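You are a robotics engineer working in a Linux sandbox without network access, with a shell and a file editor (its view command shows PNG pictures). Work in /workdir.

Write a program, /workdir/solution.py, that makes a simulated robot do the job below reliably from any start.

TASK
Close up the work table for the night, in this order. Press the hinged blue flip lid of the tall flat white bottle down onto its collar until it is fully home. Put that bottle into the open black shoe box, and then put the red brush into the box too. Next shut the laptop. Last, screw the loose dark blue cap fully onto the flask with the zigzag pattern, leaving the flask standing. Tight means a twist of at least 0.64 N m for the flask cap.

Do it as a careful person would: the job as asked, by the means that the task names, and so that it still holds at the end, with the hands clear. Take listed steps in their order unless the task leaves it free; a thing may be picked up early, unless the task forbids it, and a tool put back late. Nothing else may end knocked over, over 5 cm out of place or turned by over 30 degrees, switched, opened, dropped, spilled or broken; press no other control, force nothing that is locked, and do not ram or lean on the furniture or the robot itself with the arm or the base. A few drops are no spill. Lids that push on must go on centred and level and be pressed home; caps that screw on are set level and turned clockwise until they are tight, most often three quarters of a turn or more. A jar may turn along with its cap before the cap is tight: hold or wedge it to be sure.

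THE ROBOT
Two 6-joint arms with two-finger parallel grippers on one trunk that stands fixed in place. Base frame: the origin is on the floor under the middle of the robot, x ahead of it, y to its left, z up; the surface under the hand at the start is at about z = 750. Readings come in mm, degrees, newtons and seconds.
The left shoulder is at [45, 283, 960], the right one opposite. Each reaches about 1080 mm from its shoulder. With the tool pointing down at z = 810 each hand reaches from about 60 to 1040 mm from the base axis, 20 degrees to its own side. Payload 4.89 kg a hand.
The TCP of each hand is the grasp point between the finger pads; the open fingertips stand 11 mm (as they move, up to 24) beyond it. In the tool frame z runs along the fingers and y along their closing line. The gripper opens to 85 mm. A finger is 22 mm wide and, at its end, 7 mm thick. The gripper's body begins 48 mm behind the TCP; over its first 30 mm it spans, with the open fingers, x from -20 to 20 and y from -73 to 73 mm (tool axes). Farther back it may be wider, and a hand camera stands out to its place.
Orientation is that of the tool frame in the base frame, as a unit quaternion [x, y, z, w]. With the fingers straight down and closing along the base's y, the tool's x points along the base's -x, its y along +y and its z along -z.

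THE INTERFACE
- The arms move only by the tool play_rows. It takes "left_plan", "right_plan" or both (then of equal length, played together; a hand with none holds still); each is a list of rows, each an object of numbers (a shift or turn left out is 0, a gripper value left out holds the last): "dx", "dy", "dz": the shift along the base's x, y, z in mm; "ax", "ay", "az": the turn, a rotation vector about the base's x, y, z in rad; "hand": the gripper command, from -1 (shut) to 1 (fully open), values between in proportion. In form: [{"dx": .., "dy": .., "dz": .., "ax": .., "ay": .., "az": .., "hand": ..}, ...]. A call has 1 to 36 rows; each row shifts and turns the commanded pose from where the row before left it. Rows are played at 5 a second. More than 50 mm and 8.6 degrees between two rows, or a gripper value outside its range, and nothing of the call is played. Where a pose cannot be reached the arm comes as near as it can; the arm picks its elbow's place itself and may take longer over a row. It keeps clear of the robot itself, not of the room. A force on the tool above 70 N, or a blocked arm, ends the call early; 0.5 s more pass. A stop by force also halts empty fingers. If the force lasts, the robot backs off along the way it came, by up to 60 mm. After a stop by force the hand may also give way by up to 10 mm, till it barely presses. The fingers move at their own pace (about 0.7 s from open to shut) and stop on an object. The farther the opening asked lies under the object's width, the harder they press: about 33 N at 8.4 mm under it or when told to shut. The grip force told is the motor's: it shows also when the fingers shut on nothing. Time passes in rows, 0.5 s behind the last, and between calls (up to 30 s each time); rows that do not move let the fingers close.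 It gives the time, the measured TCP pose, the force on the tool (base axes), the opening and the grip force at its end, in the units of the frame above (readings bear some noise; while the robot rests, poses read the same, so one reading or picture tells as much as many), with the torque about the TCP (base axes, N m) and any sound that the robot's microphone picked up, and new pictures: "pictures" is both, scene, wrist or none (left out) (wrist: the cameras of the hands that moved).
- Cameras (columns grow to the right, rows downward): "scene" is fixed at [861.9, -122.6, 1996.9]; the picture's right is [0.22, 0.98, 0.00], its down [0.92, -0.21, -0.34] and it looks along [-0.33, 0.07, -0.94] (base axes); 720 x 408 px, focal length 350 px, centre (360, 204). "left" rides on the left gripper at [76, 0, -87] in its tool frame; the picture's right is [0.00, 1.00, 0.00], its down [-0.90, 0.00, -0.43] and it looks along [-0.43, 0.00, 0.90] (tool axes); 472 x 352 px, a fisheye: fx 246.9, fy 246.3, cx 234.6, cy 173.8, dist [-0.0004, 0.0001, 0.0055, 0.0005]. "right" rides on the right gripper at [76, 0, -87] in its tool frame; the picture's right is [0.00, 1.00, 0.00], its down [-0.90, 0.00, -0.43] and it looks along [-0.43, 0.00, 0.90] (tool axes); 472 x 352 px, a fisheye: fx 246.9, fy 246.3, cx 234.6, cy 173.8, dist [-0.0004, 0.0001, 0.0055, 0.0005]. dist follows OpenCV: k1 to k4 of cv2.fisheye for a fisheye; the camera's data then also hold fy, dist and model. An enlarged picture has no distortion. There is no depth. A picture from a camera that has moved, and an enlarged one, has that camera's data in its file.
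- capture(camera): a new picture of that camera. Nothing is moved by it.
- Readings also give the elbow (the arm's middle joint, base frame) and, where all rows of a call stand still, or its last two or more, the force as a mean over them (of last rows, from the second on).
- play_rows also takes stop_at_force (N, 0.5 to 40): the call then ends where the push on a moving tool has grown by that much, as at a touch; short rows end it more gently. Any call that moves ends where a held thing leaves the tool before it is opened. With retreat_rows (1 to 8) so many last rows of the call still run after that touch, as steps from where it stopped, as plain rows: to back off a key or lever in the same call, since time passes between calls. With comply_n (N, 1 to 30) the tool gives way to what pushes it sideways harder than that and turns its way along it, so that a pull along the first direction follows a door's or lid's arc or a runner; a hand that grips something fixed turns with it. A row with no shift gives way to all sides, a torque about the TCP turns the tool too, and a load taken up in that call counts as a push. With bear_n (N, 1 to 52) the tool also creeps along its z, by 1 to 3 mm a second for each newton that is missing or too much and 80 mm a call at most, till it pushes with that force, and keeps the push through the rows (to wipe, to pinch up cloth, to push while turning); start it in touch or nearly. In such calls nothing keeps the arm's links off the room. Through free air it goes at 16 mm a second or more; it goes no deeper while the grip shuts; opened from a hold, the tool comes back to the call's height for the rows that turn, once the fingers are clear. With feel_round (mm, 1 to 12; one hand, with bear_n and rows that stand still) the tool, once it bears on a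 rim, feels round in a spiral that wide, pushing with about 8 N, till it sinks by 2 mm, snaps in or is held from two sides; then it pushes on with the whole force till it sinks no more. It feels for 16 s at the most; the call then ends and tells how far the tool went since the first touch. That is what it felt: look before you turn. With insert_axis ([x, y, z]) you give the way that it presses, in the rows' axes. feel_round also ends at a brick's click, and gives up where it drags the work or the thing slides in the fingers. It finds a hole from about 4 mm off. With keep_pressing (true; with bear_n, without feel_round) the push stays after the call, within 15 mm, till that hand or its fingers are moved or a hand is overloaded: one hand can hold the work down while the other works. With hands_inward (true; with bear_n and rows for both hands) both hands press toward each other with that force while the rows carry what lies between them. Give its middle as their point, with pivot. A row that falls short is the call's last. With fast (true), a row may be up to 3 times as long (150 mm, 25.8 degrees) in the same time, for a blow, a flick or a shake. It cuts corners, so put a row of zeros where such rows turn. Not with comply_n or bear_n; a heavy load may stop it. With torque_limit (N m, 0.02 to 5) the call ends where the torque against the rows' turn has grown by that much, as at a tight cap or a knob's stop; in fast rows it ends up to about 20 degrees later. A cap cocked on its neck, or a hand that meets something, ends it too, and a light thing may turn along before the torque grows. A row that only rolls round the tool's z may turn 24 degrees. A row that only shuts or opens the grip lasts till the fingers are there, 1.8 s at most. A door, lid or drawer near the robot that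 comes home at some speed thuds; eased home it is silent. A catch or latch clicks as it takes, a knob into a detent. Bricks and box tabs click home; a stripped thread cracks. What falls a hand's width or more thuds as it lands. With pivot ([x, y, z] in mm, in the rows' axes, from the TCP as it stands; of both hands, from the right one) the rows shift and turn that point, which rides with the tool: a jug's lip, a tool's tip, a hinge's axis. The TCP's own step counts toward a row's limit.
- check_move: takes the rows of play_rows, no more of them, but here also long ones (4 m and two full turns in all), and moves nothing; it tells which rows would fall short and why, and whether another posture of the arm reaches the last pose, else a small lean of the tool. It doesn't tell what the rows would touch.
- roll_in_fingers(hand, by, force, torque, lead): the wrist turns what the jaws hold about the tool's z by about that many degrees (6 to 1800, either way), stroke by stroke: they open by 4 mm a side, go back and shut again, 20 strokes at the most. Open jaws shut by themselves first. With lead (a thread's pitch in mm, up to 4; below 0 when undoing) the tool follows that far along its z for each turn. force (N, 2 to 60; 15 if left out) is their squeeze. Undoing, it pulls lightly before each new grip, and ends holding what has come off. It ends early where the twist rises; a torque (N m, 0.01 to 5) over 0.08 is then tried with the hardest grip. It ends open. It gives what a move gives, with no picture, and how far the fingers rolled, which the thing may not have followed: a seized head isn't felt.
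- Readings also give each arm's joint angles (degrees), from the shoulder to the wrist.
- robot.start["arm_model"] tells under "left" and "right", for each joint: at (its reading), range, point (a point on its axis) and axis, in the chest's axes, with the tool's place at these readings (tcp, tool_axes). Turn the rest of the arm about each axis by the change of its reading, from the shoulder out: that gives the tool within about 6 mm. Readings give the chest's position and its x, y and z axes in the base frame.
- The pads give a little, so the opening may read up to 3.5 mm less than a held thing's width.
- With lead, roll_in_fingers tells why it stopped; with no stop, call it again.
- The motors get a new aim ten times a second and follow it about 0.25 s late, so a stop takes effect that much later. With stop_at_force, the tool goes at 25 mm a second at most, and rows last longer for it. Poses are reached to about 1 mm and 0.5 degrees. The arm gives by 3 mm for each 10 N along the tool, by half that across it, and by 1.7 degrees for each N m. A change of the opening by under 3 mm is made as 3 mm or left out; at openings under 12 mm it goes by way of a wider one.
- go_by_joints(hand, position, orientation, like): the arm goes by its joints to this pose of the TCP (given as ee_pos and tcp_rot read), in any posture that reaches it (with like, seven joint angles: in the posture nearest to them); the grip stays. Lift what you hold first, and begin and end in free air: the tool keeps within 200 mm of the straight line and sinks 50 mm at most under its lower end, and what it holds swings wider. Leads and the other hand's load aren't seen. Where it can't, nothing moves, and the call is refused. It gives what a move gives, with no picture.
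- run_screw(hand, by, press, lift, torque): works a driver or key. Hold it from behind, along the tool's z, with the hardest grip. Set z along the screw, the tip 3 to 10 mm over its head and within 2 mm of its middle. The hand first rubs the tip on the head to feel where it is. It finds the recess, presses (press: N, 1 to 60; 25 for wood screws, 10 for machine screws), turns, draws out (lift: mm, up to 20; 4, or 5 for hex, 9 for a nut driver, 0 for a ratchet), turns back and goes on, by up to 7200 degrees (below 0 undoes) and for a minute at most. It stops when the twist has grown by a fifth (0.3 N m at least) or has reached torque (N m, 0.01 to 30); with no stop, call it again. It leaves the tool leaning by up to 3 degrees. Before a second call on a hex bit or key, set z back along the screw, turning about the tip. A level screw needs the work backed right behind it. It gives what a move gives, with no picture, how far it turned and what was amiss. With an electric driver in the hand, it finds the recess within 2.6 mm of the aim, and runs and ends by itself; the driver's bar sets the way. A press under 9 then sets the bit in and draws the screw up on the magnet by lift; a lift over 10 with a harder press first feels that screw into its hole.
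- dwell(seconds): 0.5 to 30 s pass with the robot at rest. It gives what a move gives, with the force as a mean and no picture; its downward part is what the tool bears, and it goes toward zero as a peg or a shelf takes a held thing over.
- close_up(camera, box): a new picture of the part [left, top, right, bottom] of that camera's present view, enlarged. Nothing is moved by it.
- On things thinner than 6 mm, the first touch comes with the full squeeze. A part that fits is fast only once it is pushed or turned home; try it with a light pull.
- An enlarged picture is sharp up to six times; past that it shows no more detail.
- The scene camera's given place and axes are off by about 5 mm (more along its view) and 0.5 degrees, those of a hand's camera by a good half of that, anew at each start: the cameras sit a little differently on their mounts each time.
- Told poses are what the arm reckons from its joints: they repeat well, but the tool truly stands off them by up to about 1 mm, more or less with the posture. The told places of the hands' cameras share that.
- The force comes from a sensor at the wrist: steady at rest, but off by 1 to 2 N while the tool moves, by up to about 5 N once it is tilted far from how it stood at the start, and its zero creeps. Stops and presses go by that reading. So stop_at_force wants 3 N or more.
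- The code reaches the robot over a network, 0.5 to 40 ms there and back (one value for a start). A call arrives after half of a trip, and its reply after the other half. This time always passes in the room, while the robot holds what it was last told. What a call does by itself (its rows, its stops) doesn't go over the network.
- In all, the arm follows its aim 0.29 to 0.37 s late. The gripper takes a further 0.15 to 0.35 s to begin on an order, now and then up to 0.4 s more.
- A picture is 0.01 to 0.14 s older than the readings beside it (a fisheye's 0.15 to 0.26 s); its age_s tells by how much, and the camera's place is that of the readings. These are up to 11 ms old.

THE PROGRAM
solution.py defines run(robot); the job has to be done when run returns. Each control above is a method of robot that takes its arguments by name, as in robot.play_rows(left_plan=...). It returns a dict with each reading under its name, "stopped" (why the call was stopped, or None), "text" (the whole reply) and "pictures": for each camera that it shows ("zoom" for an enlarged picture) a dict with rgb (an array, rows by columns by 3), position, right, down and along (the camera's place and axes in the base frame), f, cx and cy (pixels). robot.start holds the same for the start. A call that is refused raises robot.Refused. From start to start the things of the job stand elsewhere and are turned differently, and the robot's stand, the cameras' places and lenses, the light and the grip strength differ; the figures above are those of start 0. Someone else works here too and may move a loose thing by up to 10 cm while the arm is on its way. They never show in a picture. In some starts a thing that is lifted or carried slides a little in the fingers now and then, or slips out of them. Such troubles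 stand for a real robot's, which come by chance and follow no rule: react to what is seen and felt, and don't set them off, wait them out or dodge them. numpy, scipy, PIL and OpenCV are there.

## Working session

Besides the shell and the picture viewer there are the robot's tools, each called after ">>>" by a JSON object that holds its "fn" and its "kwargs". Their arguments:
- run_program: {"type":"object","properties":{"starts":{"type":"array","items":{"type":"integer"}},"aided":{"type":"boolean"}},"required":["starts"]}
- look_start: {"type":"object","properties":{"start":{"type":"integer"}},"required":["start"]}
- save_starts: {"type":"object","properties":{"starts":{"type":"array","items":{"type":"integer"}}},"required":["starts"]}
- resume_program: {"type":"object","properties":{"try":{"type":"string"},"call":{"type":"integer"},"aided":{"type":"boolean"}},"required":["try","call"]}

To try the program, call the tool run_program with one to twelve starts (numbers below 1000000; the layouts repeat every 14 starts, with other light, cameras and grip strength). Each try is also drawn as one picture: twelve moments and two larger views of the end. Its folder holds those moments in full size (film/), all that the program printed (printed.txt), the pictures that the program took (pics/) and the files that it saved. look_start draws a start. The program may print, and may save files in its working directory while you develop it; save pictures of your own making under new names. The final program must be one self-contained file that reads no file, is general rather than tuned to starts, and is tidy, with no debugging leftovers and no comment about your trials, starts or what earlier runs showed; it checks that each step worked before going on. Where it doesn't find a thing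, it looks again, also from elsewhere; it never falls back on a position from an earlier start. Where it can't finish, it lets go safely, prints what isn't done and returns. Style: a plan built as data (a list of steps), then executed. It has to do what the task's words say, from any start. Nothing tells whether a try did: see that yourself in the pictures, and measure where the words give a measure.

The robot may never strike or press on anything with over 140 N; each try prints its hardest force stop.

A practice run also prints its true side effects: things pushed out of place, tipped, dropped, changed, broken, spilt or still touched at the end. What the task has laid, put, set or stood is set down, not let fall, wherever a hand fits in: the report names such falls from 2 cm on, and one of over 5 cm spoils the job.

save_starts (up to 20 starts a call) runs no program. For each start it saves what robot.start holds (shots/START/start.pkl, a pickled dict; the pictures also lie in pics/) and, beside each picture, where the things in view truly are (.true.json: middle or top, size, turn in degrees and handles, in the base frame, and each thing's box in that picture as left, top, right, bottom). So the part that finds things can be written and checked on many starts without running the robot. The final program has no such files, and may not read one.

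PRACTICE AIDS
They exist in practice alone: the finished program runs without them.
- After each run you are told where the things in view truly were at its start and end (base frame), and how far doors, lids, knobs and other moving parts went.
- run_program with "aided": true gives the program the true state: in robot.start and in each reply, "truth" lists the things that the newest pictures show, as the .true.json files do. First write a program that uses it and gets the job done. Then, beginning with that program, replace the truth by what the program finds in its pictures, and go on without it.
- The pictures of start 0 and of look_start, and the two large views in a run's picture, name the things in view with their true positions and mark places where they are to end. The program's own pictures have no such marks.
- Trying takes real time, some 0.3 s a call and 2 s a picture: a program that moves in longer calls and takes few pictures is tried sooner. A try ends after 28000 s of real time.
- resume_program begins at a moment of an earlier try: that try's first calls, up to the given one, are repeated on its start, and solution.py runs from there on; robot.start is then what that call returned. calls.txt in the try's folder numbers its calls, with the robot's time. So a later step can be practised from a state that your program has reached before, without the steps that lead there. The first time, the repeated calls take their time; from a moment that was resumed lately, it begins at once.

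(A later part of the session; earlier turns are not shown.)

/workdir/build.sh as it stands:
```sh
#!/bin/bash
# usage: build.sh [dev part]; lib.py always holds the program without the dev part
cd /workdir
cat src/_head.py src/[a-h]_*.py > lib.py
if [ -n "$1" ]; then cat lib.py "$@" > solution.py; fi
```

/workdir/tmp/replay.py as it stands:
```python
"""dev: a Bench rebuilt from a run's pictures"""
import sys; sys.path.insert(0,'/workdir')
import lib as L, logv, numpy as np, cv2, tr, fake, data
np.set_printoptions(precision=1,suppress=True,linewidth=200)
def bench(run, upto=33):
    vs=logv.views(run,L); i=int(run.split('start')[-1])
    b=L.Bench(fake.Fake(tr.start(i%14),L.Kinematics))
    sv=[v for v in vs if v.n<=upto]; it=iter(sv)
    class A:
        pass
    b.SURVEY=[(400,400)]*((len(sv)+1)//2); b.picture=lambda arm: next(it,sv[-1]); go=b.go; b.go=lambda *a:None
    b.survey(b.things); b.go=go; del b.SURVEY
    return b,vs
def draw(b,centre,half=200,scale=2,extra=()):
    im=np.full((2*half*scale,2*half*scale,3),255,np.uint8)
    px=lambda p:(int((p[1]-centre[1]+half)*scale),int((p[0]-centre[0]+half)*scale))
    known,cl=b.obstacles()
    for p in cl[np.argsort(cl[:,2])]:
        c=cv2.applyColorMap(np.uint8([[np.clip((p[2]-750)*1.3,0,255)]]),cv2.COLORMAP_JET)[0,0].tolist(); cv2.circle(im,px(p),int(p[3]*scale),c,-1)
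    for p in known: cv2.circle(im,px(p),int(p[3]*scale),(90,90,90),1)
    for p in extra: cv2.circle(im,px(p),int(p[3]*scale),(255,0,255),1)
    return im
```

```bash
cd /workdir; sed -n 88,105p src/d_things.py; cat src/e_bench.py
```

```text
        facing = [view for view in views if view.sample(view.seen, ring(middle, self.extent / 3)).mean() > 0.3]
        nearest = sorted(facing or views, key=lambda view: apart(view.origin, middle) + 0.3 * view.origin[2])
        windows = [Window(view, middle, self.extent) for view in nearest[:8]]

        def score(place):
            """Colours that the table has too can only count against a place."""
            votes, visible, _ = sum(self.match(window, place) for window in windows).T
            return (votes - visible * [colour in (pale, not_black) for colour in self.colours]) @ list(self.colours.values())

        def quality(totals):
            telling = [(votes, visible, whole) for (votes, visible, whole), colour in zip(totals, self.colours) if colour is not inky]
            return min((votes / max(visible, 0.6 * whole) for votes, visible, whole in telling if whole > 0.08 * totals[0][2]), default=0.0)

        starts = sorted(guesses, key=score)[-self.tries:]
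        place = max((climb(score, start, self.steps) for start in starts), key=score)
        matches = sorted((self.match(window, place) for window in windows), key=quality)
        return place, quality(sum(matches[(len(matches) - 1) // 2:]))  # other things may hide it in some of the views



# --------------------------------------------------------------------------- looking and moving about

class Rack:
    """The drying rack by the table's right edge: a leaning pink leg, and a towel that overhangs the table."""

    LEAN = np.array([-0.02, 0.05, 1.0])

    def __init__(self):
        self.foot = np.array([490, -630, TABLE])  # until it is seen, as near as it can stand to the arm

    def find(self, views):
        feet = grid((380, -850), (700, -560), 6, TABLE)
        legs = [feet + height * self.LEAN for height in range(0, 400, 50)]
        votes = sum(view.sample(view.share(pink) * view.seen, points) for view in views for points in legs)
        if votes.max() > 6:
            self.foot = feet[votes > 0.85 * votes.max()].mean(axis=0)

    def posts(self):
        top = self.foot + 900 * UP
        return np.vstack([[*(top + [-10, 25, 0]), 35], row_of_posts(top + [230, 105, 0], top + [650, 105, 0], 45)])


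class Bowl:
    """The wash bowl next to the brush, whose shiny sides do not show in a height map; it is found by its round rim."""

    RIM, RADIUS = TABLE + 96, 112

    def __init__(self):
        self.middle = None

    def find(self, views, cell=3):
        points = grid(*WORK_AREA, cell, self.RIM)
        trust = [view.sample(view.seen, points) * view.steepness(points) ** 4 for view in views]
        seen = sum(weight * edges(view, points) for weight, view in zip(trust, views)) / (sum(trust) + 0.05)
        reach = self.RADIUS // cell + 3
        offsets = grid((-reach, -reach), (reach + 1, reach + 1), 1, 0) @ [cell, cell * 1j, 0]
        rim = np.exp(-((np.abs(offsets) - self.RADIUS) / 2) ** 2 + 2j * np.angle(offsets))
        votes = (cv2.filter2D(seen.real, -1, rim.real) + cv2.filter2D(seen.imag, -1, rim.imag)) / np.abs(rim).sum()
        if votes.max() > 0.4:
            self.middle = points.reshape(-1, 3)[votes.argmax()]

    def posts(self):
        return np.zeros((0, 4)) if self.middle is None else np.array([[*self.middle, self.RADIUS + 1]])


class Bench:
    """What is known of the table, with the looks that keep it up to date and the moves that rely on it."""

    SURVEY = [(400, 400), (400, 130), (640, 130), (770, 130), (610, 350)]  # places of the left hand, mirrored for the right

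    def __init__(self, robot):
        self.rig = Rig(robot)
        self.arms = self.rig.arms
        self.things = [Box(), Bottle(), Brush(), Laptop(), Flask(), Cap()]
        self.box, self.bottle, self.brush, self.laptop, self.flask, self.cap = self.things
        self.fallen = FallenBottle(self.bottle)
        unknown = grid((400, WORK_AREA[0][1]), WORK_AREA[1], 80, TABLE + 260).reshape(-1, 3)
        self.clutter = np.column_stack([unknown, np.full(len(unknown), 60)])
        self.rack, self.bowl = Rack(), Bowl()
        self.overview, self.accounted = [], None  # the last survey's views, and the known things' posts at that time
        self.inland, self.spare = None, None  # how far each cell of the work area lies from the table's edge, and from the clutter

    def obstacles(self, *without):
        """Posts of the known things that stand on and by the table, and posts of the clutter."""
        skipped = [*without, *(arm.held for arm in self.arms if arm.grasp is not None)]
        known = [thing.posts() for thing in (*self.things, self.fallen) if thing.place is not None and thing not in skipped]
        return np.vstack([self.rack.posts(), self.bowl.posts(), *known]), self.clutter

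    def on_table_or_box(self, points):
        return (looked_up(self.inland, points) > 20) | (self.box.place is not None and self.box.beyond(points) < 0)

    def go(self, arm, goal, step=40.0):
        """Take a hand to a pose through free air; the other arm steps aside unless it holds something."""
        if arm.other.held is None:
            self.park(arm.other)
        self.travel(arm, goal, step)

    def travel(self, arm, goal, step=40.0):
        poses = arm.find_route(goal, self.obstacles())
        if poses is None:
            raise Failed(f"the {arm.name} arm has no free way")
        if not arm.follow(poses, step):
            raise Failed(f"the {arm.name} arm was stopped on its way")

    def park(self, arm):
        if np.linalg.norm(arm.pose[0] - arm.parking[0]) > 20:
            self.travel(arm, arm.parking)

    def picture(self, arm):
        self.rig.call("dwell", seconds=0.5)
        picture = self.rig.call("capture", camera=arm.name)["pictures"][arm.name]
        return View(picture, np.vstack([each.body() for each in self.arms]))

    def close_up(self, arm, view, point, radius):
        """An enlarged, unmasked picture of what lies round a point of the hand's present view."""
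        half = view.focal[0] * radius / np.linalg.norm(point - view.origin)
        middle = np.clip(view.project(point), half, np.array(view.seen.shape[::-1]) - half)
        box = [int(edge) for edge in (*(middle - half), *(middle + half))]
        picture = self.rig.call("close_up", camera=arm.name, box=box)["pictures"]["zoom"]
        return View(picture, [])

    def survey(self, things, shift=0):
        """Look over the whole table with both hands; find the things and map the clutter. Returns those not seen."""
        views = []
        for arm in sorted(self.arms, key=lambda arm: np.linalg.norm(arm.pose[0] - arm.parking[0]), reverse=True):
            if arm.held is None:
                for x, y in self.SURVEY:
                    pose = np.array([x - shift, (y - shift) * arm.outward, TABLE + 410]), pointing(-shift / 2 * arm.outward)
                    if arm.room([pose], self.obstacles(), WIDEST, other=arm.other.resting()).min() > MARGIN:
                        self.go(arm, pose)
                        arm.open(WIDEST)
                        views.append(self.picture(arm))
        outline, tops = heights(views)
        table = np.zeros(tops.shape, np.uint8)
        cv2.fillConvexPoly(table, cv2.convexHull(cv2.findNonZero(ndimage.binary_opening(outline == TABLE, iterations=6).astype(np.uint8))), 1)
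        self.inland = depth_within(table)
        self.rack.find(views)
        self.bowl.find(views)
        missing = [thing for thing in things if not thing.find(views, self.on_table_or_box)]
        self.overview, self.accounted = views, self.obstacles()[0]
        self.clutter = self.clutter_of(outline, tops)
        points = grid(*WORK_AREA, CELL, TABLE)
        covered = sum(view.sample(view.share(bare), points) for view in views) < 1.5
        covered[covered] = (cdist(points[covered][:, :2], self.accounted[:, :2]) > self.accounted[:, 3] + 20).all(axis=1)
        self.spare = depth_within(table & ~ndimage.binary_opening(covered, np.ones((2, 2))))
        return missing

    def clutter_of(self, outline, tops):
        """Posts for whatever two height maps show on the table besides the known things."""
        tops = ndimage.maximum_filter(np.where(tops > TABLE + 90, outline, tops), 2)
        cells = (tops > TABLE + 30) & (self.inland > 25) & (np.indices(tops.shape) % 2 == 0).all(axis=0)
        posts = np.column_stack([grid(*WORK_AREA, CELL, TABLE)[cells][:, :2], tops[cells], np.where(tops[cells] > TABLE + 140, 14, 7)])
        known = np.vstack([self.accounted, self.obstacles()[0]])
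        reach = known[:, 3] + np.where(known[:, 2] > TABLE + 60, 30, 14)
        posts = posts[(cdist(posts[:, :2], known[:, :2]) > reach).all(axis=1)]
        return posts if self.box.place is None else posts[self.box.beyond(posts) > 50]

    def refine_clutter(self, thing, views):
        """Map the clutter round a thing anew, with close views added."""
        self.bowl.find(self.overview + views)
        old, new = self.clutter, self.clutter_of(*heights(self.overview + views))
        far, near = (cdist(posts[:, :2], [thing.place[:2]])[:, 0] for posts in (old, new))
        self.clutter = np.vstack([old[far > 130], new[near <= 130]])

    def viewpoints(self, arm, thing, hidden):
        """Up to three poses, turned well apart, from which a hand's camera sees the thing, freely or partly hidden."""
        middle, poses = thing.middle(thing.place), []
        obstacles, screens = self.obstacles(), self.obstacles(thing)[0]
        other = arm.other.resting()
        for side in thing.vantages(arm.bearing(middle)):
            for yaw, lean, farther in side:
                rot = pointing(yaw, lean)
                eye = middle - (thing.distance + farther) * rot @ unit([-0.25, 0, 1])
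                sight = np.column_stack([np.linspace(eye, middle + 30 * unit(eye - middle), 16), np.full(16, 12)])
                pose = eye - rot @ arm.camera, rot
                free = arm.reaches([pose], 14) and arm.room([pose], obstacles, WIDEST, other=other).min() >= MARGIN
                if free and (hidden or gap_to_posts(sight, screens) > 0):
                    poses.append(pose)
                    break
        poses = [poses[k] for k in sorted({0, len(poses) // 2, len(poses) - 1})] if poses else []
        return poses[::-1] if poses and np.trace(poses[-1][1].T @ arm.pose[1]) > np.trace(poses[0][1].T @ arm.pose[1]) else poses

    def views_of(self, thing):
        """Pictures of a thing's place from close by, taken with the nearer hand that has room there."""
        idle = sorted((arm for arm in self.arms if arm.held is None), key=lambda arm: apart(arm.model.base, thing.place))
        views = []
        for hidden, arm in itertools.product((False, True), idle):
            for pose in self.viewpoints(arm, thing, hidden):
                self.go(arm, pose)
                arm.open(WIDEST)
                views.append(self.picture(arm))
            if views:
                break
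        return views

    def look_at(self, thing):
        """Find the thing anew from close by; if it is not there, look over the table for it."""
        for attempt in range(5):
            views, was = self.views_of(thing), thing.position
            found = bool(views) and thing.find(views)
            if found and apart(was, thing.place) < 40 and any(thing.still_there(view) for view in views[-1:]):
                return views
            if not found and attempt:
                self.survey([thing], 25 * (attempt - 1))
        thing.lost = True
        raise Failed(f"the {thing.name} cannot be seen clearly")

    def confirm(self, arm, thing, tolerance=11.0):
        """Make sure, just before a touch, that the thing is where it was seen."""
        view = self.picture(arm)
        if thing.shown_by(view) and not thing.still_there(view, tolerance):
            thing.find([view])
            raise Failed(f"the {thing.name} is no longer where it was")

    def rating(self, arm, poses, opening, *without, load=None, other=None):
        """How much room a hand has in these poses; minus infinity if it would touch something."""
        obstacles = self.obstacles(*without)[0], self.clutter[self.clutter[:, 2] > TABLE + 75]
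        known, clutter = arm.room(poses, obstacles, opening, load, arm.other.resting() if other is None else other)
        if known < 3 or clutter < 0:
            return -math.inf
        slack = min(arm.model.slack(arm.model.solve(*pose)) for pose in poses)
        stretch = max(apart(poses[0][0], arm.model.base) - 650, 0)
        tried = sum(any(alike(pose, shunned) for pose in poses) for shunned in arm.shunned)
        free = min(2 * known, MARGIN) + min(3 * clutter - 2 * MARGIN, MARGIN) + 0.1 * min(known, clutter)
        return free + 0.2 * min(slack, 30) - 0.04 * stretch - 60 * tried


def best(choices, what):
    """The choice with the highest rating, of (rating, ...) tuples."""
    choice = max(choices, key=lambda each: each[0], default=(-math.inf,))
    if choice[0] == -math.inf:
        raise Failed(f"there is no room to {what}")
    return choice[1:]
```

```bash
cd /workdir; cat src/f_steps.py
```

```text
# --------------------------------------------------------------------------- picking up and setting down

def grip(bench, arm, thing, pose, eyes=None, sign=None):
    """From the standoff feel the way to a pose, looking at each stage whether the thing is still there, and shut the jaws on it."""
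    start = arm.pose
    try:
        for distance in np.linspace(thing.standoff, 0, math.ceil(thing.standoff / 34) + 1)[1:]:
            bench.confirm(eyes or arm, sign or thing)
            if distance == 0 and thing is bench.fallen:  # the jaws hardly pass it, so their tips centre it first
                arm.squeeze()
                arm.open(thing.opening)
            if not arm.follow([backed(pose, distance)], 10, stop_at_force=4):
                arm.shunned.append(pose)
                raise Failed(f"the fingers met something on their way to the {thing.name}")
        bench.confirm(eyes or arm, sign or thing)
        if not thing.widths[0] <= arm.squeeze() <= thing.widths[1]:
            raise Failed(f"the jaws shut to {arm.opening:.0f} mm, not on the {thing.name}")
    except Failed:
        arm.open(thing.opening)
        arm.follow([start], 15)
        raise


def lift(bench, arm, thing, grasp):
    """Lift the gripped thing clear."""
    pose = composed(thing.frame(), grasp)
    arm.holds(thing, grasp)
    way = [backed(pose, 10), backed(pose, thing.standoff)] if thing.backs_out and pose[1][2, 2] > -0.99 else [raised(pose, 10)]
    if arm.follow(way[:1], 5):
        arm.follow([*way[1:], clear_above(bench, arm, way[-1], thing.least_lift)], 20)
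    still_held(arm)


def pick(bench, arm, thing, grasp):
    """Take the thing with a grasp given in its frame."""
    pose = composed(thing.frame(), grasp)
    arm.open(thing.opening)
    bench.go(arm, backed(pose, thing.standoff))
    grip(bench, arm, thing, pose)
    lift(bench, arm, thing, grasp)


def still_held(arm):
    """Raise Failed if the jaws have lost their load, and note where it was last."""
    thing = arm.held
    if not thing.widths[0] <= arm.opening <= thing.widths[1]:
        position, axes = composed(arm.pose, inverse(arm.grasp))
        thing.put_at([*position[:2], azimuth(axes[:, 1]) - 90][:len(thing.place)])
        thing.lost = True
        arm.holds(None)
        arm.open(thing.release)
        raise Failed(f"the {thing.name} slipped out of the fingers")


def clear_above(bench, arm, pose, least=30):
    """The lowest pose straight above at which hand and load have the full margin to the known things."""
    poses = [raised(pose, height) for height in range(least, 260, 15)]
    gaps = [arm.room([each], bench.obstacles(), arm.opening, arm.load)[0] for each in poses]
    return poses[int(np.argmax(np.minimum(gaps, MARGIN + 5)))]


def carry(bench, arm, goal):
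    """Take the held thing to a pose; it stays low over the bare table for as much of the way as it can."""
    def free(pose):
        over_table = (looked_up(bench.spare, placed(arm.load, pose)) > 25).all()
        return over_table and arm.room([pose], bench.obstacles(), arm.opening, arm.load, arm.other.body()).min() >= MARGIN

    start = arm.pose
    low = list(itertools.takewhile(free, arm.route(start, (at(goal[0], start[0][2]), goal[1]), 0, 0)))
    try:
        if start[0][2] < goal[0][2] and low and arm.reaches([start, *low]) and not arm.follow(low, 28):
            raise Failed(f"the {arm.name} arm was stopped on its way")
        bench.go(arm, goal, 28)
    finally:
        still_held(arm)


def set_down(arm, place):
    """From above a place, lower the held thing until it stands, let go and draw back."""
    thing = arm.held
    pose = composed(thing.frame(place), arm.grasp)
    above = arm.pose
    if above[0][2] > pose[0][2] + 20:
        arm.follow([raised(pose, 20)], 10, stop_at_force=4)
        still_held(arm)
    stands = arm.touch(raised(pose, -12), 3, 4)
    still_held(arm)
    if arm.pose[0][2] > pose[0][2] + (thing.slide + 15 if stands else 0):
        arm.shunned.append(pose)
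        arm.follow([above], 15)
        still_held(arm)
        raise Failed(f"the {thing.name} could not be lowered all the way")
    arm.open(thing.release)
    arm.holds(None)
    if place is not None:
        thing.put_at(place)
    arm.follow([backed(arm.pose, thing.standoff)], 15)


def rate_place(bench, arm, thing, grasp, place, other=None):
    pose = composed(thing.frame(place), grasp)
    load = placed(thing.balls(), inverse(grasp))
    if not arm.reaches([raised(pose, height) for height in range(0, 201, 40)]):
        return -math.inf
    drawn_back = bench.rating(arm, [backed(pose, thing.standoff), raised(pose, 110)], thing.release, thing, other=other)
    return min(bench.rating(arm, [pose], thing.release, thing, load=load, other=other), drawn_back)


def free_places(bench, thing):
    """Places on the bare table with room all round, nearest first."""
    points = sorted(grid(*WORK_AREA, CELL, TABLE)[::5, ::5][bench.spare[::5, ::5] > 30], key=lambda point: apart(point, thing.place))
    posts = np.vstack(bench.obstacles(thing))
    turns = [[thing.place[2] + turned] for turned in (0, -45, 45, -90, 90, -135, 135, 180)] if len(thing.place) > 2 else [[]]
    for point, direction in itertools.product(points, turns):
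        place = (*point[:2], *direction)
        balls = placed(thing.balls(), thing.frame(place))
        roomy = (looked_up(bench.spare, balls) > 30) & (looked_up(bench.inland, balls) > 50) & (bench.box.beyond(balls, bench.box.home) > 50)
        if roomy.all() and gap_to_posts(balls, posts) >= 35:
            yield place


def rate_again(bench, arm, thing, place, other=None):
    """How easily a hand could take the thing from a place."""
    upright = [grasp for _, grasp in thing.grasps() if grasp[1][2, 2] < -0.99]
    return max((rate_place(bench, arm, thing, grasp, place, other) for grasp in upright[::max(len(upright) // 4, 1)]), default=0)


def lay_down(bench, arm, taker=None, other=None):
    """Put the held thing on a free place of the table where it is easy to take again, or else back where it came from."""
    thing, choices = arm.held, [(-1000, None)]
    places = list(free_places(bench, thing))
    for place in places[::len(places) // 200 * 2 + 1]:
        again = rate_again(bench, taker or arm, thing, place, other)
        choices.append((rate_place(bench, arm, thing, arm.grasp, place) + max(again, 0) - 0.03 * apart(place, thing.place), place))
    place, = best(choices, f"lay the {thing.name} down")
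    pose = composed(thing.frame(place), arm.grasp)
    carry(bench, arm, clear_above(bench, arm, pose, int(np.clip(arm.pose[0][2] - pose[0][2], 30, thing.slide + 15))))
    set_down(arm, place)


def rated_grasps(bench, thing):
    """(rating, arm, grasp) of the ways to take a thing, best first."""
    found = []
    for arm, (bonus, grasp) in itertools.product(bench.arms, thing.grasps()):
        pose = composed(thing.frame(), grasp)
        poses = [backed(pose, distance) for distance in (0, thing.standoff / 2, thing.standoff)]
        found.append((bonus + bench.rating(arm, poses, thing.opening, thing), arm, grasp))
    return sorted((each for each in found if each[0] > -math.inf), key=lambda each: -each[0])


def rated_berths(bench, arm, thing, grasp):
    """(rating, place) in the box; places far from the things that are still to be handled are preferred."""
    later = [other.place for other in (bench.brush, bench.flask) if other is not thing]
    return [(rate_place(bench, arm, thing, grasp, berth) + 0.02 * min(apart(berth, place) - 400 for place in later)
             + 0.1 * (apart(berth, bench.box.place) - thing.off_middle), berth)
            for berth in thing.berths(bench.box)]


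def ways_out(bench, thing):
    """(rating, shifts) of straight ways over the table that lead the thing to where a hand fits round it."""
    posts, (origin, axes) = np.vstack(bench.obstacles(thing)), thing.frame()
    hands = [placed(gripper_balls(thing.opening), grasp) for _, grasp in thing.grasps()[:4]]
    for turned, distance in itertools.product(range(-180, 180, 10), (20, 40, 70, 100, 130, 160, 190)):
        shifts = np.linspace(0, distance, 7)[:, None] * heading(thing.place[2] + turned)
        gaps = [gap_to_posts(placed(thing.balls(), (origin + shift, axes)), posts) for shift in shifts]
        squeezed = max(min(gaps[0], 10) - min(gaps), 0)
        if squeezed < 15 and looked_up(bench.inland, thing.position + shifts).min() > 80:
            room = max(gap_to_posts(placed(hand, (origin + shifts[-1], axes)), posts) for hand in hands)
            yield min(gaps[-1], MARGIN) + room - 3 * squeezed - 0.1 * abs(turned) - 0.05 * distance, shifts


def rated_presses(bench, thing):
    """(rating, arm, pose) of the ways to put the shut fingertips on a lying thing, best first."""
    found, leans = [], (0, -2, 2, -15, 15, -25, 25)  # leaning fingers press with an edge
    for arm, (along, aside, height), yaw, lean in itertools.product(bench.arms, thing.top_spots, (90, -90, 0, 180), leans):
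        spot, rot = composed((at(thing.place, TABLE), turn(UP, thing.place[2])), ([along, aside, height], pointing(yaw, lean)))
        pose = spot - rot @ [11 * np.sign(lean), 0, fingertip(0)], rot
        found.append((bench.rating(arm, [pose, backed(pose, 70)], 0, thing) - 0.4 * abs(lean) - 0.3 * abs(aside), arm, pose))
    return sorted((each for each in found if each[0] > -math.inf), key=lambda each: -each[0])


def draw_out(bench, thing):
    """Press the shut fingertips on a lying thing and slide it over the table to where there is room to grip it."""
    ways, choices = sorted(ways_out(bench, thing), key=lambda way: -way[0]), []
    for rating, arm, (position, rot) in rated_presses(bench, thing)[:40]:
        for gain, shifts in ways:
            poses = [(position + shift, rot) for shift in shifts]
            room = bench.rating(arm, poses, 0, thing)
            if room > -math.inf:
                choices.append((gain + (rating + room) / 2, arm, poses))
                break
    arm, poses = best(choices, f"slide the {thing.name} out")
    bench.go(arm, backed(poses[0], 120))
    arm.squeeze()
    try:
        if not arm.touch(backed(poses[0], -10), 4, 3) or arm.pose[0][2] > poses[0][0][2] + 8:
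            arm.shunned.append(poses[0])
            raise Failed(f"the fingers did not come down on the {thing.name}")
        arm.shift(poses[-1][0] - poses[0][0], 5, bear_n=thing.press, insert_axis=[0, 0, -1], stop_at_force=thing.press + 7)
        thing.move_to(thing.place + at(arm.pose[0] - poses[0][0], 0))
    finally:
        arm.follow([backed(arm.pose, 120)], 15)


def ways_to_take(bench, thing):
    """Look at the thing and rate its grasps; where it lies too cramped for all of them, slide it out first."""
    for slides_left in (2, 1, 0):
        bench.refine_clutter(thing, bench.look_at(thing))
        grasps = rated_grasps(bench, thing)
        if not slides_left or not thing.top_spots or any(each[0] > CRAMPED for each in grasps):
            return grasps
        draw_out(bench, thing)


def put_in_box(bench, thing):
    """Put a thing into the box; first move it to a free place if no grasp suits both where it is and the box."""
    bench.look_at(bench.box)
    for last_chance in (False, False, True):
        grasps = ways_to_take(bench, thing)
        if not grasps and bench.box.contains(thing):
            return
        direct = [(rating + 3 * min(max(rated_berths(bench, arm, thing, grasp))[0] - ROOMY, 0), arm, grasp) for rating, arm, grasp in grasps[:16]]
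        if last_chance or any(each[0] > grasps[0][0] - thing.patience for each in direct):
            break
        arm, grasp = best(grasps, f"take the {thing.name}")
        pick(bench, arm, thing, grasp)
        lay_down(bench, arm)
    arm, grasp = best(direct, f"put the {thing.name} into the box")
    pick(bench, arm, thing, grasp)
    berth, = best(rated_berths(bench, arm, thing, grasp), f"put the {thing.name} into the box")
    carry(bench, arm, clear_above(bench, arm, composed(thing.frame(berth), grasp)))
    set_down(arm, berth)


def is_in_box(bench, thing):
    bench.look_at(bench.box)
    bench.look_at(thing)
    return bench.box.contains(thing)


def slide_box(bench, place):
    """Pinch one of the box's walls and slide it to a place."""
    box, choices = bench.box, []
    frames = [(at(each, TABLE), turn(UP, each[2])) for each in np.linspace(box.place, place, 7)]
    for arm, (x, y), flip in itertools.product(bench.arms, ((0, 91), (0, -91), (151, 0), (-151, 0)), (0, 180)):
        poses = [composed(frame, (np.array([x, y, 112.0]), pointing(flip + 90 * bool(x)))) for frame in frames]
        choices.append((bench.rating(arm, [raised(poses[0], 80), *poses], 40, box), arm, poses))
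    arm, poses = best(choices, "grip the box")
    bench.go(arm, raised(poses[0], 80))
    arm.open(40)
    try:
        if not arm.follow(poses[:1], 10, stop_at_force=4):
            raise Failed("the fingers met something on their way to the box's wall")
        arm.squeeze()
        arm.follow(poses[1:], 5, stop_at_force=15)
        box.move_to(place)
    finally:
        arm.open(40)
        arm.shift(80 * UP, 15)


def undo_fall(bench):
    """Find the lost bottle, stand it up if it lies, and slide the box back if the bottle has pushed it."""
    bottle, fallen, box = bench.bottle, bench.fallen, bench.box
    box.home, fallen.place = box.place if box.home is None else box.home, None
    for shift in (0, 30, 60):
        missing = bench.survey([box, bottle, bench.brush, fallen], shift)
        if bottle not in missing or fallen not in missing:
            break
    else:
        raise Failed("the bottle cannot be found")
    if bottle in missing:
        bottle.place = None
        arm, grasp = best(ways_to_take(bench, fallen), "take the fallen bottle")
        pick(bench, arm, fallen, grasp)
        lay_down(bench, arm)
        if bottle.place is None:
            raise Failed("there is no room to stand the bottle up")
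    fallen.place = None
    for _ in range(3):
        bench.look_at(box)
        turned = wrap(box.home[2] - box.place[2], 180)
        if apart(box.home, box.place) < 25 and abs(turned) < 12:
            break
        slide_box(bench, [*box.home[:2], box.place[2] + turned])
    box.home, bottle.lost = None, False
    if not flip_lid_is_shut(bench):
        shut_flip_lid(bench)


# --------------------------------------------------------------------------- the two lids

def shut_flip_lid(bench):
    """Tip the lid over with the flat side of the shut fingers, then press it home."""
    bottle = bench.bottle
    bench.look_at(bottle)
    forward = heading(bottle.place[2])
    first = float(np.clip(bottle.place[3] + 10, 25, 90))
    points = [bottle.on_lid(bottle.place, angle, 32, 8) - 11 * forward + fingertip(0) * UP for angle in np.linspace(first, 18, 6)]
    points.insert(0, points[0] - 22 * forward - 5 * UP if first > 75 else points[0] + 12 * (UP - forward))
    choices = []
    for arm, (bonus, way) in itertools.product(bench.arms, ((5, 180), (0, 0))):
        poses = [(point, pointing(bottle.place[2] + way)) for point in [points[0] + 60 * UP, *points]]
        choices.append((bonus + bench.rating(arm, poses, 0, bottle), arm, poses))
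    arm, poses = best(choices, "reach the flip lid")
    bench.go(arm, poses[0])
    bench.confirm(arm, bottle)
    arm.squeeze()
    try:
        if not arm.follow(poses[1:2], 10, stop_at_force=4):
            raise Failed("the fingers met something behind the flip lid")
        bench.confirm(arm, bottle)
        arm.follow(poses[2:], 4)
        if arm.shift(-22 * UP, 2, stop_at_force=4):
            raise Failed("the fingers found no lid to press")
        arm.play([{"dx": 0.0}] * 8, bear_n=36)
        above = arm.pose[0][2] - fingertip(0) - (bottle.level + 10)
    finally:
        arm.follow([(at(arm.pose[0], poses[0][0][2]), arm.pose[1])], 15)
    print(f"  the flip lid was pressed down to {above:+.1f} mm from home")
    if abs(above) > 2.5:
        raise Failed("the flip lid did not go home")


def flip_lid_is_shut(bench):
    bench.look_at(bench.bottle)
    return bench.bottle.place[3] < Bottle.SHUT


def shut_laptop(bench):
    """Push the back of the lid along its arc with the shut fingers, and press it down at the end."""
    laptop = bench.laptop
    bench.look_at(laptop)

    def pose(angle, out, aside, last_lean):
        along, across, back = laptop.lid_axes(laptop.place, angle)
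        lean = np.interp(angle, [0, 70], [last_lean, 0])
        rot = pointing(laptop.place[2], lean)
        edge = [-11 * math.tanh((angle - lean) / 10), 0, fingertip(0)]
        return laptop.position + out * along + aside * across + 6 * back - rot @ edge, rot

    choices = []
    for arm, out, aside, last_lean in itertools.product(bench.arms, (190, 160), (0, -50, 50, -100, 100), (25, 40)):
        poses = [pose(angle, out, aside, last_lean) for angle in np.linspace(max(laptop.place[3], laptop.OPEN) + 16, 7, 13)]
        poses.insert(0, raised(poses[0], 85))
        choices.append((bench.rating(arm, poses, 0, laptop) - 0.03 * abs(aside) + 0.1 * out, arm, poses))
    arm, poses = best(choices, "reach the laptop's lid")
    bench.go(arm, poses[0])
    bench.confirm(arm, laptop, 18)
    arm.squeeze()
    try:
        if not arm.follow(poses[1:2], 10, stop_at_force=5) or not arm.follow(poses[2:], 10, stop_at_force=25):
            raise Failed("the hand met something while it pushed the laptop's lid")
        arm.shift(-45 * UP, 3, stop_at_force=10)
        above = placed(gripper_balls(0), arm.pose)[:, 2].min() - 7 - (TABLE + 24)
    finally:
        arm.shift(60 * UP, 15)
    print(f"  the laptop's lid was pressed down to {above:+.1f} mm from shut")
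    laptop.place[3] = 0
    if not -3 < above < 6:
        raise Failed("the laptop's lid did not come down onto its base")


def laptop_is_shut(bench):
    bench.look_at(bench.laptop)
    return bench.laptop.place[3] < 12
```

```bash
cd /workdir; cat src/g_cap.py src/h_plan.py src/dev.py; cat tmp/x_drop.py tmp/x_short.py
```

```text
# --------------------------------------------------------------------------- the flask's cap

def beside_mouth(arm, flask, turned):
    """A pose from which the camera looks down into the mouth."""
    yaw = arm.bearing(flask.position) + turned
    return flask.position + 70 * heading(yaw) + 70 * UP, pointing(yaw)


def stroke(arm, flask, height=25):
    """Poses on the cap through one clockwise stroke of the wrist."""
    return [(flask.position + height * UP, pointing(arm.bearing(flask.position) + turned)) for turned in range(100, -121, -20)]


def rated_holds(bench, holder):
    """(rating, holder, pose) of the ways to hold the flask from the side, out of the way of the hand that turns."""
    flask, turner = bench.flask, holder.other
    busy = stroke(turner, flask)[::2] + [beside_mouth(turner, flask, turned) for turned in range(-80, 101, 45)]
    turning = min(bench.rating(turner, [pose, raised(pose, 60)], WIDEST, flask, bench.cap) for pose in busy)
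    if turning == -math.inf:
        return []
    swept = np.vstack([turner.balls(pose, WIDEST) for pose in busy])
    over_cap = np.array([[*bench.cap.place, TABLE + 400, 90]])
    found = []
    for yaw, lean in itertools.product(range(0, 360, 10), (68, 60)):
        pose = backed((at(flask.place, TABLE + 110), pointing(yaw, lean)), 3)
        poses = [backed(pose, distance) for distance in np.linspace(0, flask.standoff, 4)]
        rating = bench.rating(holder, poses, WIDEST, flask, other=swept) + 0.3 * lean + turning
        if rating > -math.inf:
            rating += 0.3 * max(gap_to_posts(holder.balls(pose, WIDEST), over_cap), 0)
        found.append((rating - 0.03 * apart(turner.model.base, bench.cap.place), holder, pose))
    return found


def hold_flask(bench, holder, pose):
    """Grip the flask while the other hand's camera watches it from above."""
    flask, turner = bench.flask, holder.other
    bench.go(turner, beside_mouth(turner, flask, -80))
    holder.open(WIDEST)
    bench.travel(holder, backed(pose, flask.standoff))
    grip(bench, holder, flask, pose, turner, bench.cap if bench.cap.floor > TABLE else flask)
    holder.holds(flask)


def release_flask(holder):
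    holder.open(WIDEST)
    holder.follow([backed(holder.pose, holder.held.standoff)], 15)
    holder.holds(None)


def measure_mouth(bench, arm):
    """Look into the flask from two opposite sides; its true middle lies between the two sightings."""
    flask, sightings = bench.flask, []
    for turned in (-80, 100):
        bench.go(arm, beside_mouth(arm, flask, turned))
        sightings.append(flask.mouth(bench.close_up(arm, bench.picture(arm), flask.position, 55)))
        if sightings[-1] is None or apart(sightings[-1], flask.place) > 12:
            raise Failed("the flask's mouth cannot be seen clearly")
    flask.move_to(np.mean(sightings, axis=0)[:2])


def take_cap(bench, arm):
    """Grip the cap twice, a quarter turn apart if there is room, so that it lies centred between the fingers, and lift it."""
    cap, choices = bench.cap, []
    for (_, grasp), quarter in itertools.product(cap.grasps(), (90, -90, 45, -45, 0)):
        poses = [composed(cap.frame(), (grasp[0], turn(UP, quarter * part) @ grasp[1])) for part in (1, 0.5, 0)]
        wrist = abs(wrap(azimuth(-poses[-1][1][:, 0]) - arm.bearing(cap.position) - 100))
        bonus = 0.5 * abs(quarter) - 0.03 * wrist
        choices.append((bonus + bench.rating(arm, [backed(poses[0], cap.standoff), *poses], WIDEST, cap), poses, grasp))
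    poses, grasp = best(choices, "take the cap")
    bench.go(arm, backed(poses[0], cap.standoff))
    grip(bench, arm, cap, poses[0])
    arm.open(WIDEST)
    arm.follow(poses[1:])
    arm.squeeze()
    lift(bench, arm, cap, grasp)


def set_cap_on(bench, arm):
    """Lower the held cap onto the mouth."""
    flask = bench.flask
    carry(bench, arm, stroke(arm, flask, 62)[0])
    arm.follow(stroke(arm, flask, 48)[:1], 7)
    still_held(arm)
    arm.settle(stroke(arm, flask, 48)[0], 0.3)
    touched = arm.touch(stroke(arm, flask, 12)[0], 2, 5)
    still_held(arm)
    if not touched:
        raise Failed("the cap did not come down on the flask")
    arm.holds(None)
    bench.cap.rest_on(flask.place, flask.level)


def wind(arm, cap, degrees, rows, **options):
    """Turn the gripped cap clockwise and count how far; True if nothing stopped the hand."""
    before = arm.pose[1][:, 0]
    free = arm.play([{"az": -math.radians(degrees / rows)}] * rows, **options)
    cap.turned += degrees / 2 + wrap(-angle_about(UP, before, arm.pose[1][:, 0]) - degrees / 2)
    return free


def regrip(bench, arm):
    """Open the jaws, swing the wrist back to the beginning of a stroke and grip the cap again."""
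    poses = stroke(arm, bench.flask)
    arm.open(WIDEST)
    arm.follow(poses[int(np.argmax([np.trace(pose[1].T @ arm.pose[1]) for pose in poses]))::-1])
    zero = arm.twist()
    if not bench.cap.widths[0] <= arm.squeeze() <= bench.cap.widths[1]:
        raise Failed(f"the jaws shut to {arm.opening:.0f} mm, not on the cap")
    return zero


def tighten(arm, cap, zero, twist, degrees):
    """Turn the cap slowly by some degrees at most; True if it resisted with that twist."""
    wind(arm, cap, degrees, 30, torque_limit=max(twist - (arm.twist() - zero), 0.1))
    return "torque" in (arm.rig.state["stopped"] or "")


def turn_cap(bench, arm):
    """Run the cap down stroke by stroke until it resists, then tighten it; returns the highest twist that it met."""
    cap, met = bench.cap, 0.0
    for _ in range(5):
        free = wind(arm, cap, 220, 36, bear_n=6, torque_limit=SEATED)
        zero = regrip(bench, arm)
        if not free:
            met = SEATED
            if any(tighten(arm, cap, zero, TIGHT, 18) for _ in range(3)):
                return SNUG if tighten(arm, cap, zero, SNUG, 10) else TIGHT
        if cap.turned > 600 and not met:
            break
    return met


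def take_cap_off(bench, arm):
    """Turn a badly seated cap back and lift it off, unless it holds fast."""
    cap = bench.cap
    arm.open(WIDEST)
    arm.follow(stroke(arm, bench.flask))
    arm.squeeze()
    wind(arm, cap, -220, 36)
    if arm.shift(40 * UP, 4, stop_at_force=8):
        cap.rest_on(cap.place, TABLE)
        arm.holds(cap, (21.5 * UP, arm.pose[1]))


def find_cap(bench):
    """Look at the cap; one that was lost over the flask may have stayed on its mouth."""
    cap, flask = bench.cap, bench.flask
    if cap.lost and apart(cap.place, flask.place) < 30:
        cap.rest_on(flask.place, flask.level)
        views = bench.views_of(cap)
        if not views or not cap.find(views) or apart(cap.place, flask.place) > 15:
            cap.rest_on(flask.place, TABLE)
    cap.lost = False
    bench.refine_clutter(cap, bench.look_at(cap))


def screw_cap_on(bench):
    """One hand holds the flask; the other sets the cap on and turns it tight."""
    flask, cap = bench.flask, bench.cap
    find_cap(bench)
    on_flask = cap.floor > TABLE
    if on_flask:
        flask.move_to(cap.place)
    else:
        bench.refine_clutter(flask, bench.look_at(flask))
    holder, pose = best([hold for arm in bench.arms for hold in rated_holds(bench, arm)], "hold the flask and turn the cap")
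    arm, holding = holder.other, holder.balls(pose, WIDEST)
    if not on_flask and rate_again(bench, arm, cap, cap.place, holding) < 30:
        mover, grasp = best(rated_grasps(bench, cap), "take the cap")
        pick(bench, mover, cap, grasp)
        lay_down(bench, mover, arm, holding)
        bench.look_at(cap)
    hold_flask(bench, holder, pose)
    if on_flask:
        bench.go(arm, stroke(arm, flask, 25 + cap.standoff)[0])
        grip(bench, arm, cap, stroke(arm, flask)[0])
    else:
        measure_mouth(bench, arm)
        take_cap(bench, arm)
        set_cap_on(bench, arm)
    try:
        twist = turn_cap(bench, arm)
        if not twist or cap.turned < 200:
            take_cap_off(bench, arm)
            raise Failed("the cap did not run onto its thread")
    finally:
        if arm.held is None:
            arm.open(WIDEST)
            arm.shift(60 * UP, 15)
    release_flask(holder)
    if twist < TIGHT:
        raise Failed("the cap is not tight")
    print(f"  the cap met a twist of {twist} N m after {cap.turned:.0f} degrees")


def cap_is_on(bench):
    bench.look_at(bench.cap)
    return bench.cap.floor > TABLE and apart(bench.cap.place, bench.flask.place) < 15


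# --------------------------------------------------------------------------- the plan

def find_everything(bench):
    missing = bench.things
    for shift in (0, 30, 60):
        missing = missing and bench.survey(missing, shift)
    if missing:
        raise Failed("not found: " + ", ".join(thing.name for thing in missing))


def let_go(bench):
    """Empty the hands: the flask stays where it stands, anything else is laid down."""
    for arm in bench.arms:
        if arm.held is bench.flask:
            release_flask(arm)
    for arm in bench.arms:
        if arm.held is not None:
            lay_down(bench, arm)


def clear_hands(bench):
    for arm in sorted(bench.arms, key=lambda arm: -arm.pose[0][2]):
        bench.park(arm)


Step = collections.namedtuple("Step", "task act check")

PLAN = [
    Step("find the things on the table", find_everything, None),
    Step("press the bottle's flip lid home", shut_flip_lid, flip_lid_is_shut),
    Step("put the bottle into the box", lambda bench: put_in_box(bench, bench.bottle), lambda bench: is_in_box(bench, bench.bottle)),
    Step("put the brush into the box", lambda bench: put_in_box(bench, bench.brush), lambda bench: is_in_box(bench, bench.brush)),
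    Step("shut the laptop", shut_laptop, laptop_is_shut),
    Step("screw the cap onto the flask", screw_cap_on, cap_is_on),
    Step("take the hands clear", clear_hands, None),
]


def carry_out(bench, step):
    """Attempt a step until its check passes; True if it did."""
    for _ in range(ATTEMPTS):
        try:
            let_go(bench)
            if bench.bottle.lost and step is not PLAN[-1]:
                undo_fall(bench)
            step.act(bench)
            if step.check is None or step.check(bench):
                return True
            print("  the check shows that it is not done")
        except (Failed, bench.rig.robot.Refused) as trouble:
            print(f"  {trouble}")
    return False


def run(robot):
    bench = Bench(robot)
    for number, step in enumerate(PLAN):
        print(f"{number + 1}. {step.task}")
        if not carry_out(bench, step):
            carry_out(bench, PLAN[-1])
            print("Not done: " + "; ".join(each.task for each in PLAN[number:-1] or PLAN[-1:]))
            return
    print("Done.")


# ---- dev only
import pickle as _pk, time as _tm
_T = {}; _LOG = []; _N = [0]; _F = open('dev.txt', 'w'); _print = print
def _log(*a): _print(*a, file=_F, flush=True)
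def print(*a):
    _log(*a)
    if not str(a[0]).startswith('   '): _print(*a)
def _truth(name):
    T = _T; P = lambda n: np.array(T[n]['centre'], float)
    try:
        if name == 'bottle': return np.array([*P('cream cleaner')[:2], T['cream cleaner']['yaw'] - 90, T['cream cleaner flip lid']['now']])
        if name == 'fallen bottle': return np.array([*P('cream cleaner')[:2] - 2.5 * unit(P('cream cleaner flip lid') - P('cream cleaner'))[:2], azimuth(P('cream cleaner flip lid') - P('cream cleaner'))])
        if name == 'box': return np.array([*P('shoe box')[:2], T['shoe box']['yaw']])
        if name == 'brush': return np.array([*P('red sole brush')[:2], T['red sole brush']['yaw'] + 90])
        if name == 'laptop': return np.array([*T['laptop lid']['pivot'][:2], azimuth(np.cross(UP, T['laptop lid']['axis'])), T['laptop lid']['now']])
        if name == 'flask': return P('zigzag-patterned flask')[:2]
        if name == 'cap': return P('flask cap')[:2]
    except KeyError: return None
_WATCH = ('cream cleaner', 'shoe box', 'red sole brush', 'zigzag-patterned flask', 'flask cap', 'pump collar', 'steel bowl')
_call = Rig.call
def _logged(self, name, **a):
    r = _call(self, name, **a); _N[0] += 1
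    for t in r.get('truth', []):
        o = _T.get(t['name'])
        if o and t['name'] in _WATCH and t['name'] not in [dict({'fallen bottle': 'cream cleaner'}, box='shoe box', bottle='cream cleaner', brush='red sole brush', cap='flask cap').get(x.held.name) for x in self.arms if x.held] and (np.abs(np.subtract(o['centre'], t['centre'])).max() > 1.5 or abs(o.get('tilt', 0) - t.get('tilt', 0)) > 1 or abs(wrap(o['yaw'] - t['yaw'])) > 2):
            print(f"      [truth {_N[0]}] {t['name']} {o['centre']} -> {t['centre']} yaw {o['yaw']}->{t['yaw']} tilt {t.get('tilt')}")
        _T[t['name']] = t
    for arm in self.arms:
        if arm.held is not None and name == 'play_rows' and arm.name + '_plan' in a:
            t = _T[dict({'fallen bottle': 'cream cleaner'}, box='shoe box', bottle='cream cleaner', brush='red sole brush', cap='flask cap', flask='zigzag-patterned flask')[arm.held.name]] if _T else dict(centre=arm.pose[0])
            print(f"      [hold {_N[0]} t={r['time']}] {arm.held.name} tcp {arm.pose[0].round(0)} w {arm.opening} g {arm.read('gripper_force')} F {arm.read('force')} M {arm.read('moment')} in hand {(arm.pose[1].T @ (t['centre'] - arm.pose[0])).round(0)} tilt {t.get('tilt')}")
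    heard = [x for x in r['text'].split('\n') if x.startswith('heard')]
    if r.get('stopped') or heard: print(f"      [call {_N[0]} t={r.get('time')}] {str(r.get('stopped'))[:110]} {heard or ''}")
    if r.get('pictures'):
        _LOG.append((_N[0], name, a, r['pictures'], {k: v for k, v in self.state.items() if k not in ('pictures', 'truth')}, dict(_T), [(0, x.load) for x in self.arms]))
    return r
Rig.call = _logged
_follow = Arm.follow
def _followed(self, poses, *a, **k):
    ok = _follow(self, poses, *a, **k)
    if not ok and not self.rig.state['stopped']: print(f"      [short {_N[0]}] {self.name} by {(self.pose[0] - poses[-1][0]).round(0)} F {self.read('force')} {self.rig.state['text'][:200]!r}")
    return ok
Arm.follow = _followed
_find = Thing.find
def _found(self, views, *a, **k):
    ok = _find(self, views, *a, **k); t = _truth(self.name); e = ''
    if ok and t is not None:
        e = self.place[:len(t)] - t
        if len(e) > 2: e[2] = wrap(e[2], 180 if self.name == 'box' else 360)
        e = f'err {e.round(1)}'
    print(f"    [find {_N[0]}] {self.name} {len(views)}v {ok} q{self.quality:.2f} {None if self.place is None else self.place.round(0)} {e}")
    return ok
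Thing.find = _found
_still = Thing.still_there
def _stilled(self, view, *a):
    ok = _still(self, view, *a)
    if not ok or self.quality < 0.4: print(f"    [still {_N[0]}] {self.name} {ok} q{self.quality:.2f}")
    return ok
Thing.still_there = _stilled
_best = best
def best(choices, what):
    choices = list(choices); c = max(choices, key=lambda e: e[0], default=(-math.inf,))
    print(f"    [best] {what}: {c[0]:.0f} of {sum(e[0] > -math.inf for e in choices)}/{len(choices)}", [e.name for e in c if isinstance(e, Arm)], [round(math.degrees(math.asin(e[1][2, 0]))) for e in c if isinstance(e, tuple) and np.shape(e[1]) == (3, 3)])
    return _best(choices, what)
_run = run
def run(robot):
    np.set_printoptions(suppress=True, linewidth=200)
    for t in robot.start.get('truth', []): _T[t['name']] = t
    t0 = _tm.process_time()
    try: _run(robot)
    finally:
        _log('cpu', round(_tm.process_time() - t0)); _pk.dump(_LOG, open('log.pkl', 'wb'))

# ---- dev: drop the bottle at a chosen share of its high way
_play = Arm.play; _D = dict(left=None, done=False)
def _dropping(self, rows, **o):
    if self.held is None or self.held.name != 'bottle' or _D['done'] or 'dz' not in rows[0]: return _play(self, rows, **o)
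    if _D['left'] is None: _D['left'] = DROP_ROWS[int(self.rig.robot.start['left_ee_pos'][0] * 10) % len(DROP_ROWS)]
    z = composed(self.pose, inverse(self.grasp))[0][2] - TABLE
    for k, r in enumerate(rows):
        z += r['dz']
        if z > 45: _D['left'] -= 1
        if _D['left'] <= 0:
            _D['done'] = True
            _play(self, rows[:k + 1], **o); _play(self, [{'hand': 2 * 49 / 85 - 1}] * 4); _play(self, [{'hand': -1}])
            self.rig.call('dwell', seconds=2)
            t = _T['cream cleaner']; l = _T['cream cleaner flip lid']
            print(f"  DROP from {composed(self.pose, inverse(self.grasp))[0].round()} -> {t['centre']} lid {l['centre']} tilt {t.get('tilt')} yaw {t['yaw']} box {_T['shoe box']['centre']} {_T['shoe box']['yaw']}")
            return False
    return _play(self, rows, **o)
Arm.play = _dropping
DROP_ROWS = (3, 6, 9, 12, 15, 18, 22, 26)
ATTEMPTS = 5
PLAN[3:-1] = []
```

```bash
cd /workdir; ./build.sh; cp lib.py solution.py; python3 tmp/unused.py; nproc; time (python3 tmp/dry.py 'range(0,7)' '[0]' > tmp/a.txt & python3 tmp/dry.py 'range(7,14)' '[0]' > tmp/b.txt; wait); cat tmp/a.txt tmp/b.txt | cut -c1-200 | head -80
```

```text
in guesses unused {'yaw'}
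in pieces unused {'eye', 'place'}
in guesses unused {'yaw'}
in pieces unused {'eye'}
in guesses unused {'yaw'}
in pieces unused {'eye'}
in pieces unused {'eye'}
in vantages unused {'bearing'}
in pieces unused {'eye'}
in pieces unused {'eye'}
146 1906
undefined set()
2
0 0 14s ok  ['take the brush -7', 'lay brush', 'lay cap']
1 0 11s ok  ['lay brush']
2 0 20s ok  ['lay brush']
3 0 13s ok  ['lay brush']
4 0 10s ok  ['lay brush']
5 0 10s ok  ['lay brush']
6 0 14s ok  ['take the brush -5', 'lay brush']
7 0 9s ok  ['slide brush']
8 0 18s ok  ['take the brush -6', 'lay brush']
9 0 10s ok  ['lay brush']
10 0 12s ok  ['lay brush']
11 0 7s ok  ['lay cap']
12 0 10s ok  ['lay brush']
13 0 14s ok  ['lay brush']
real	1m32.486s
user	2m45.685s
sys	0m0.581s
```

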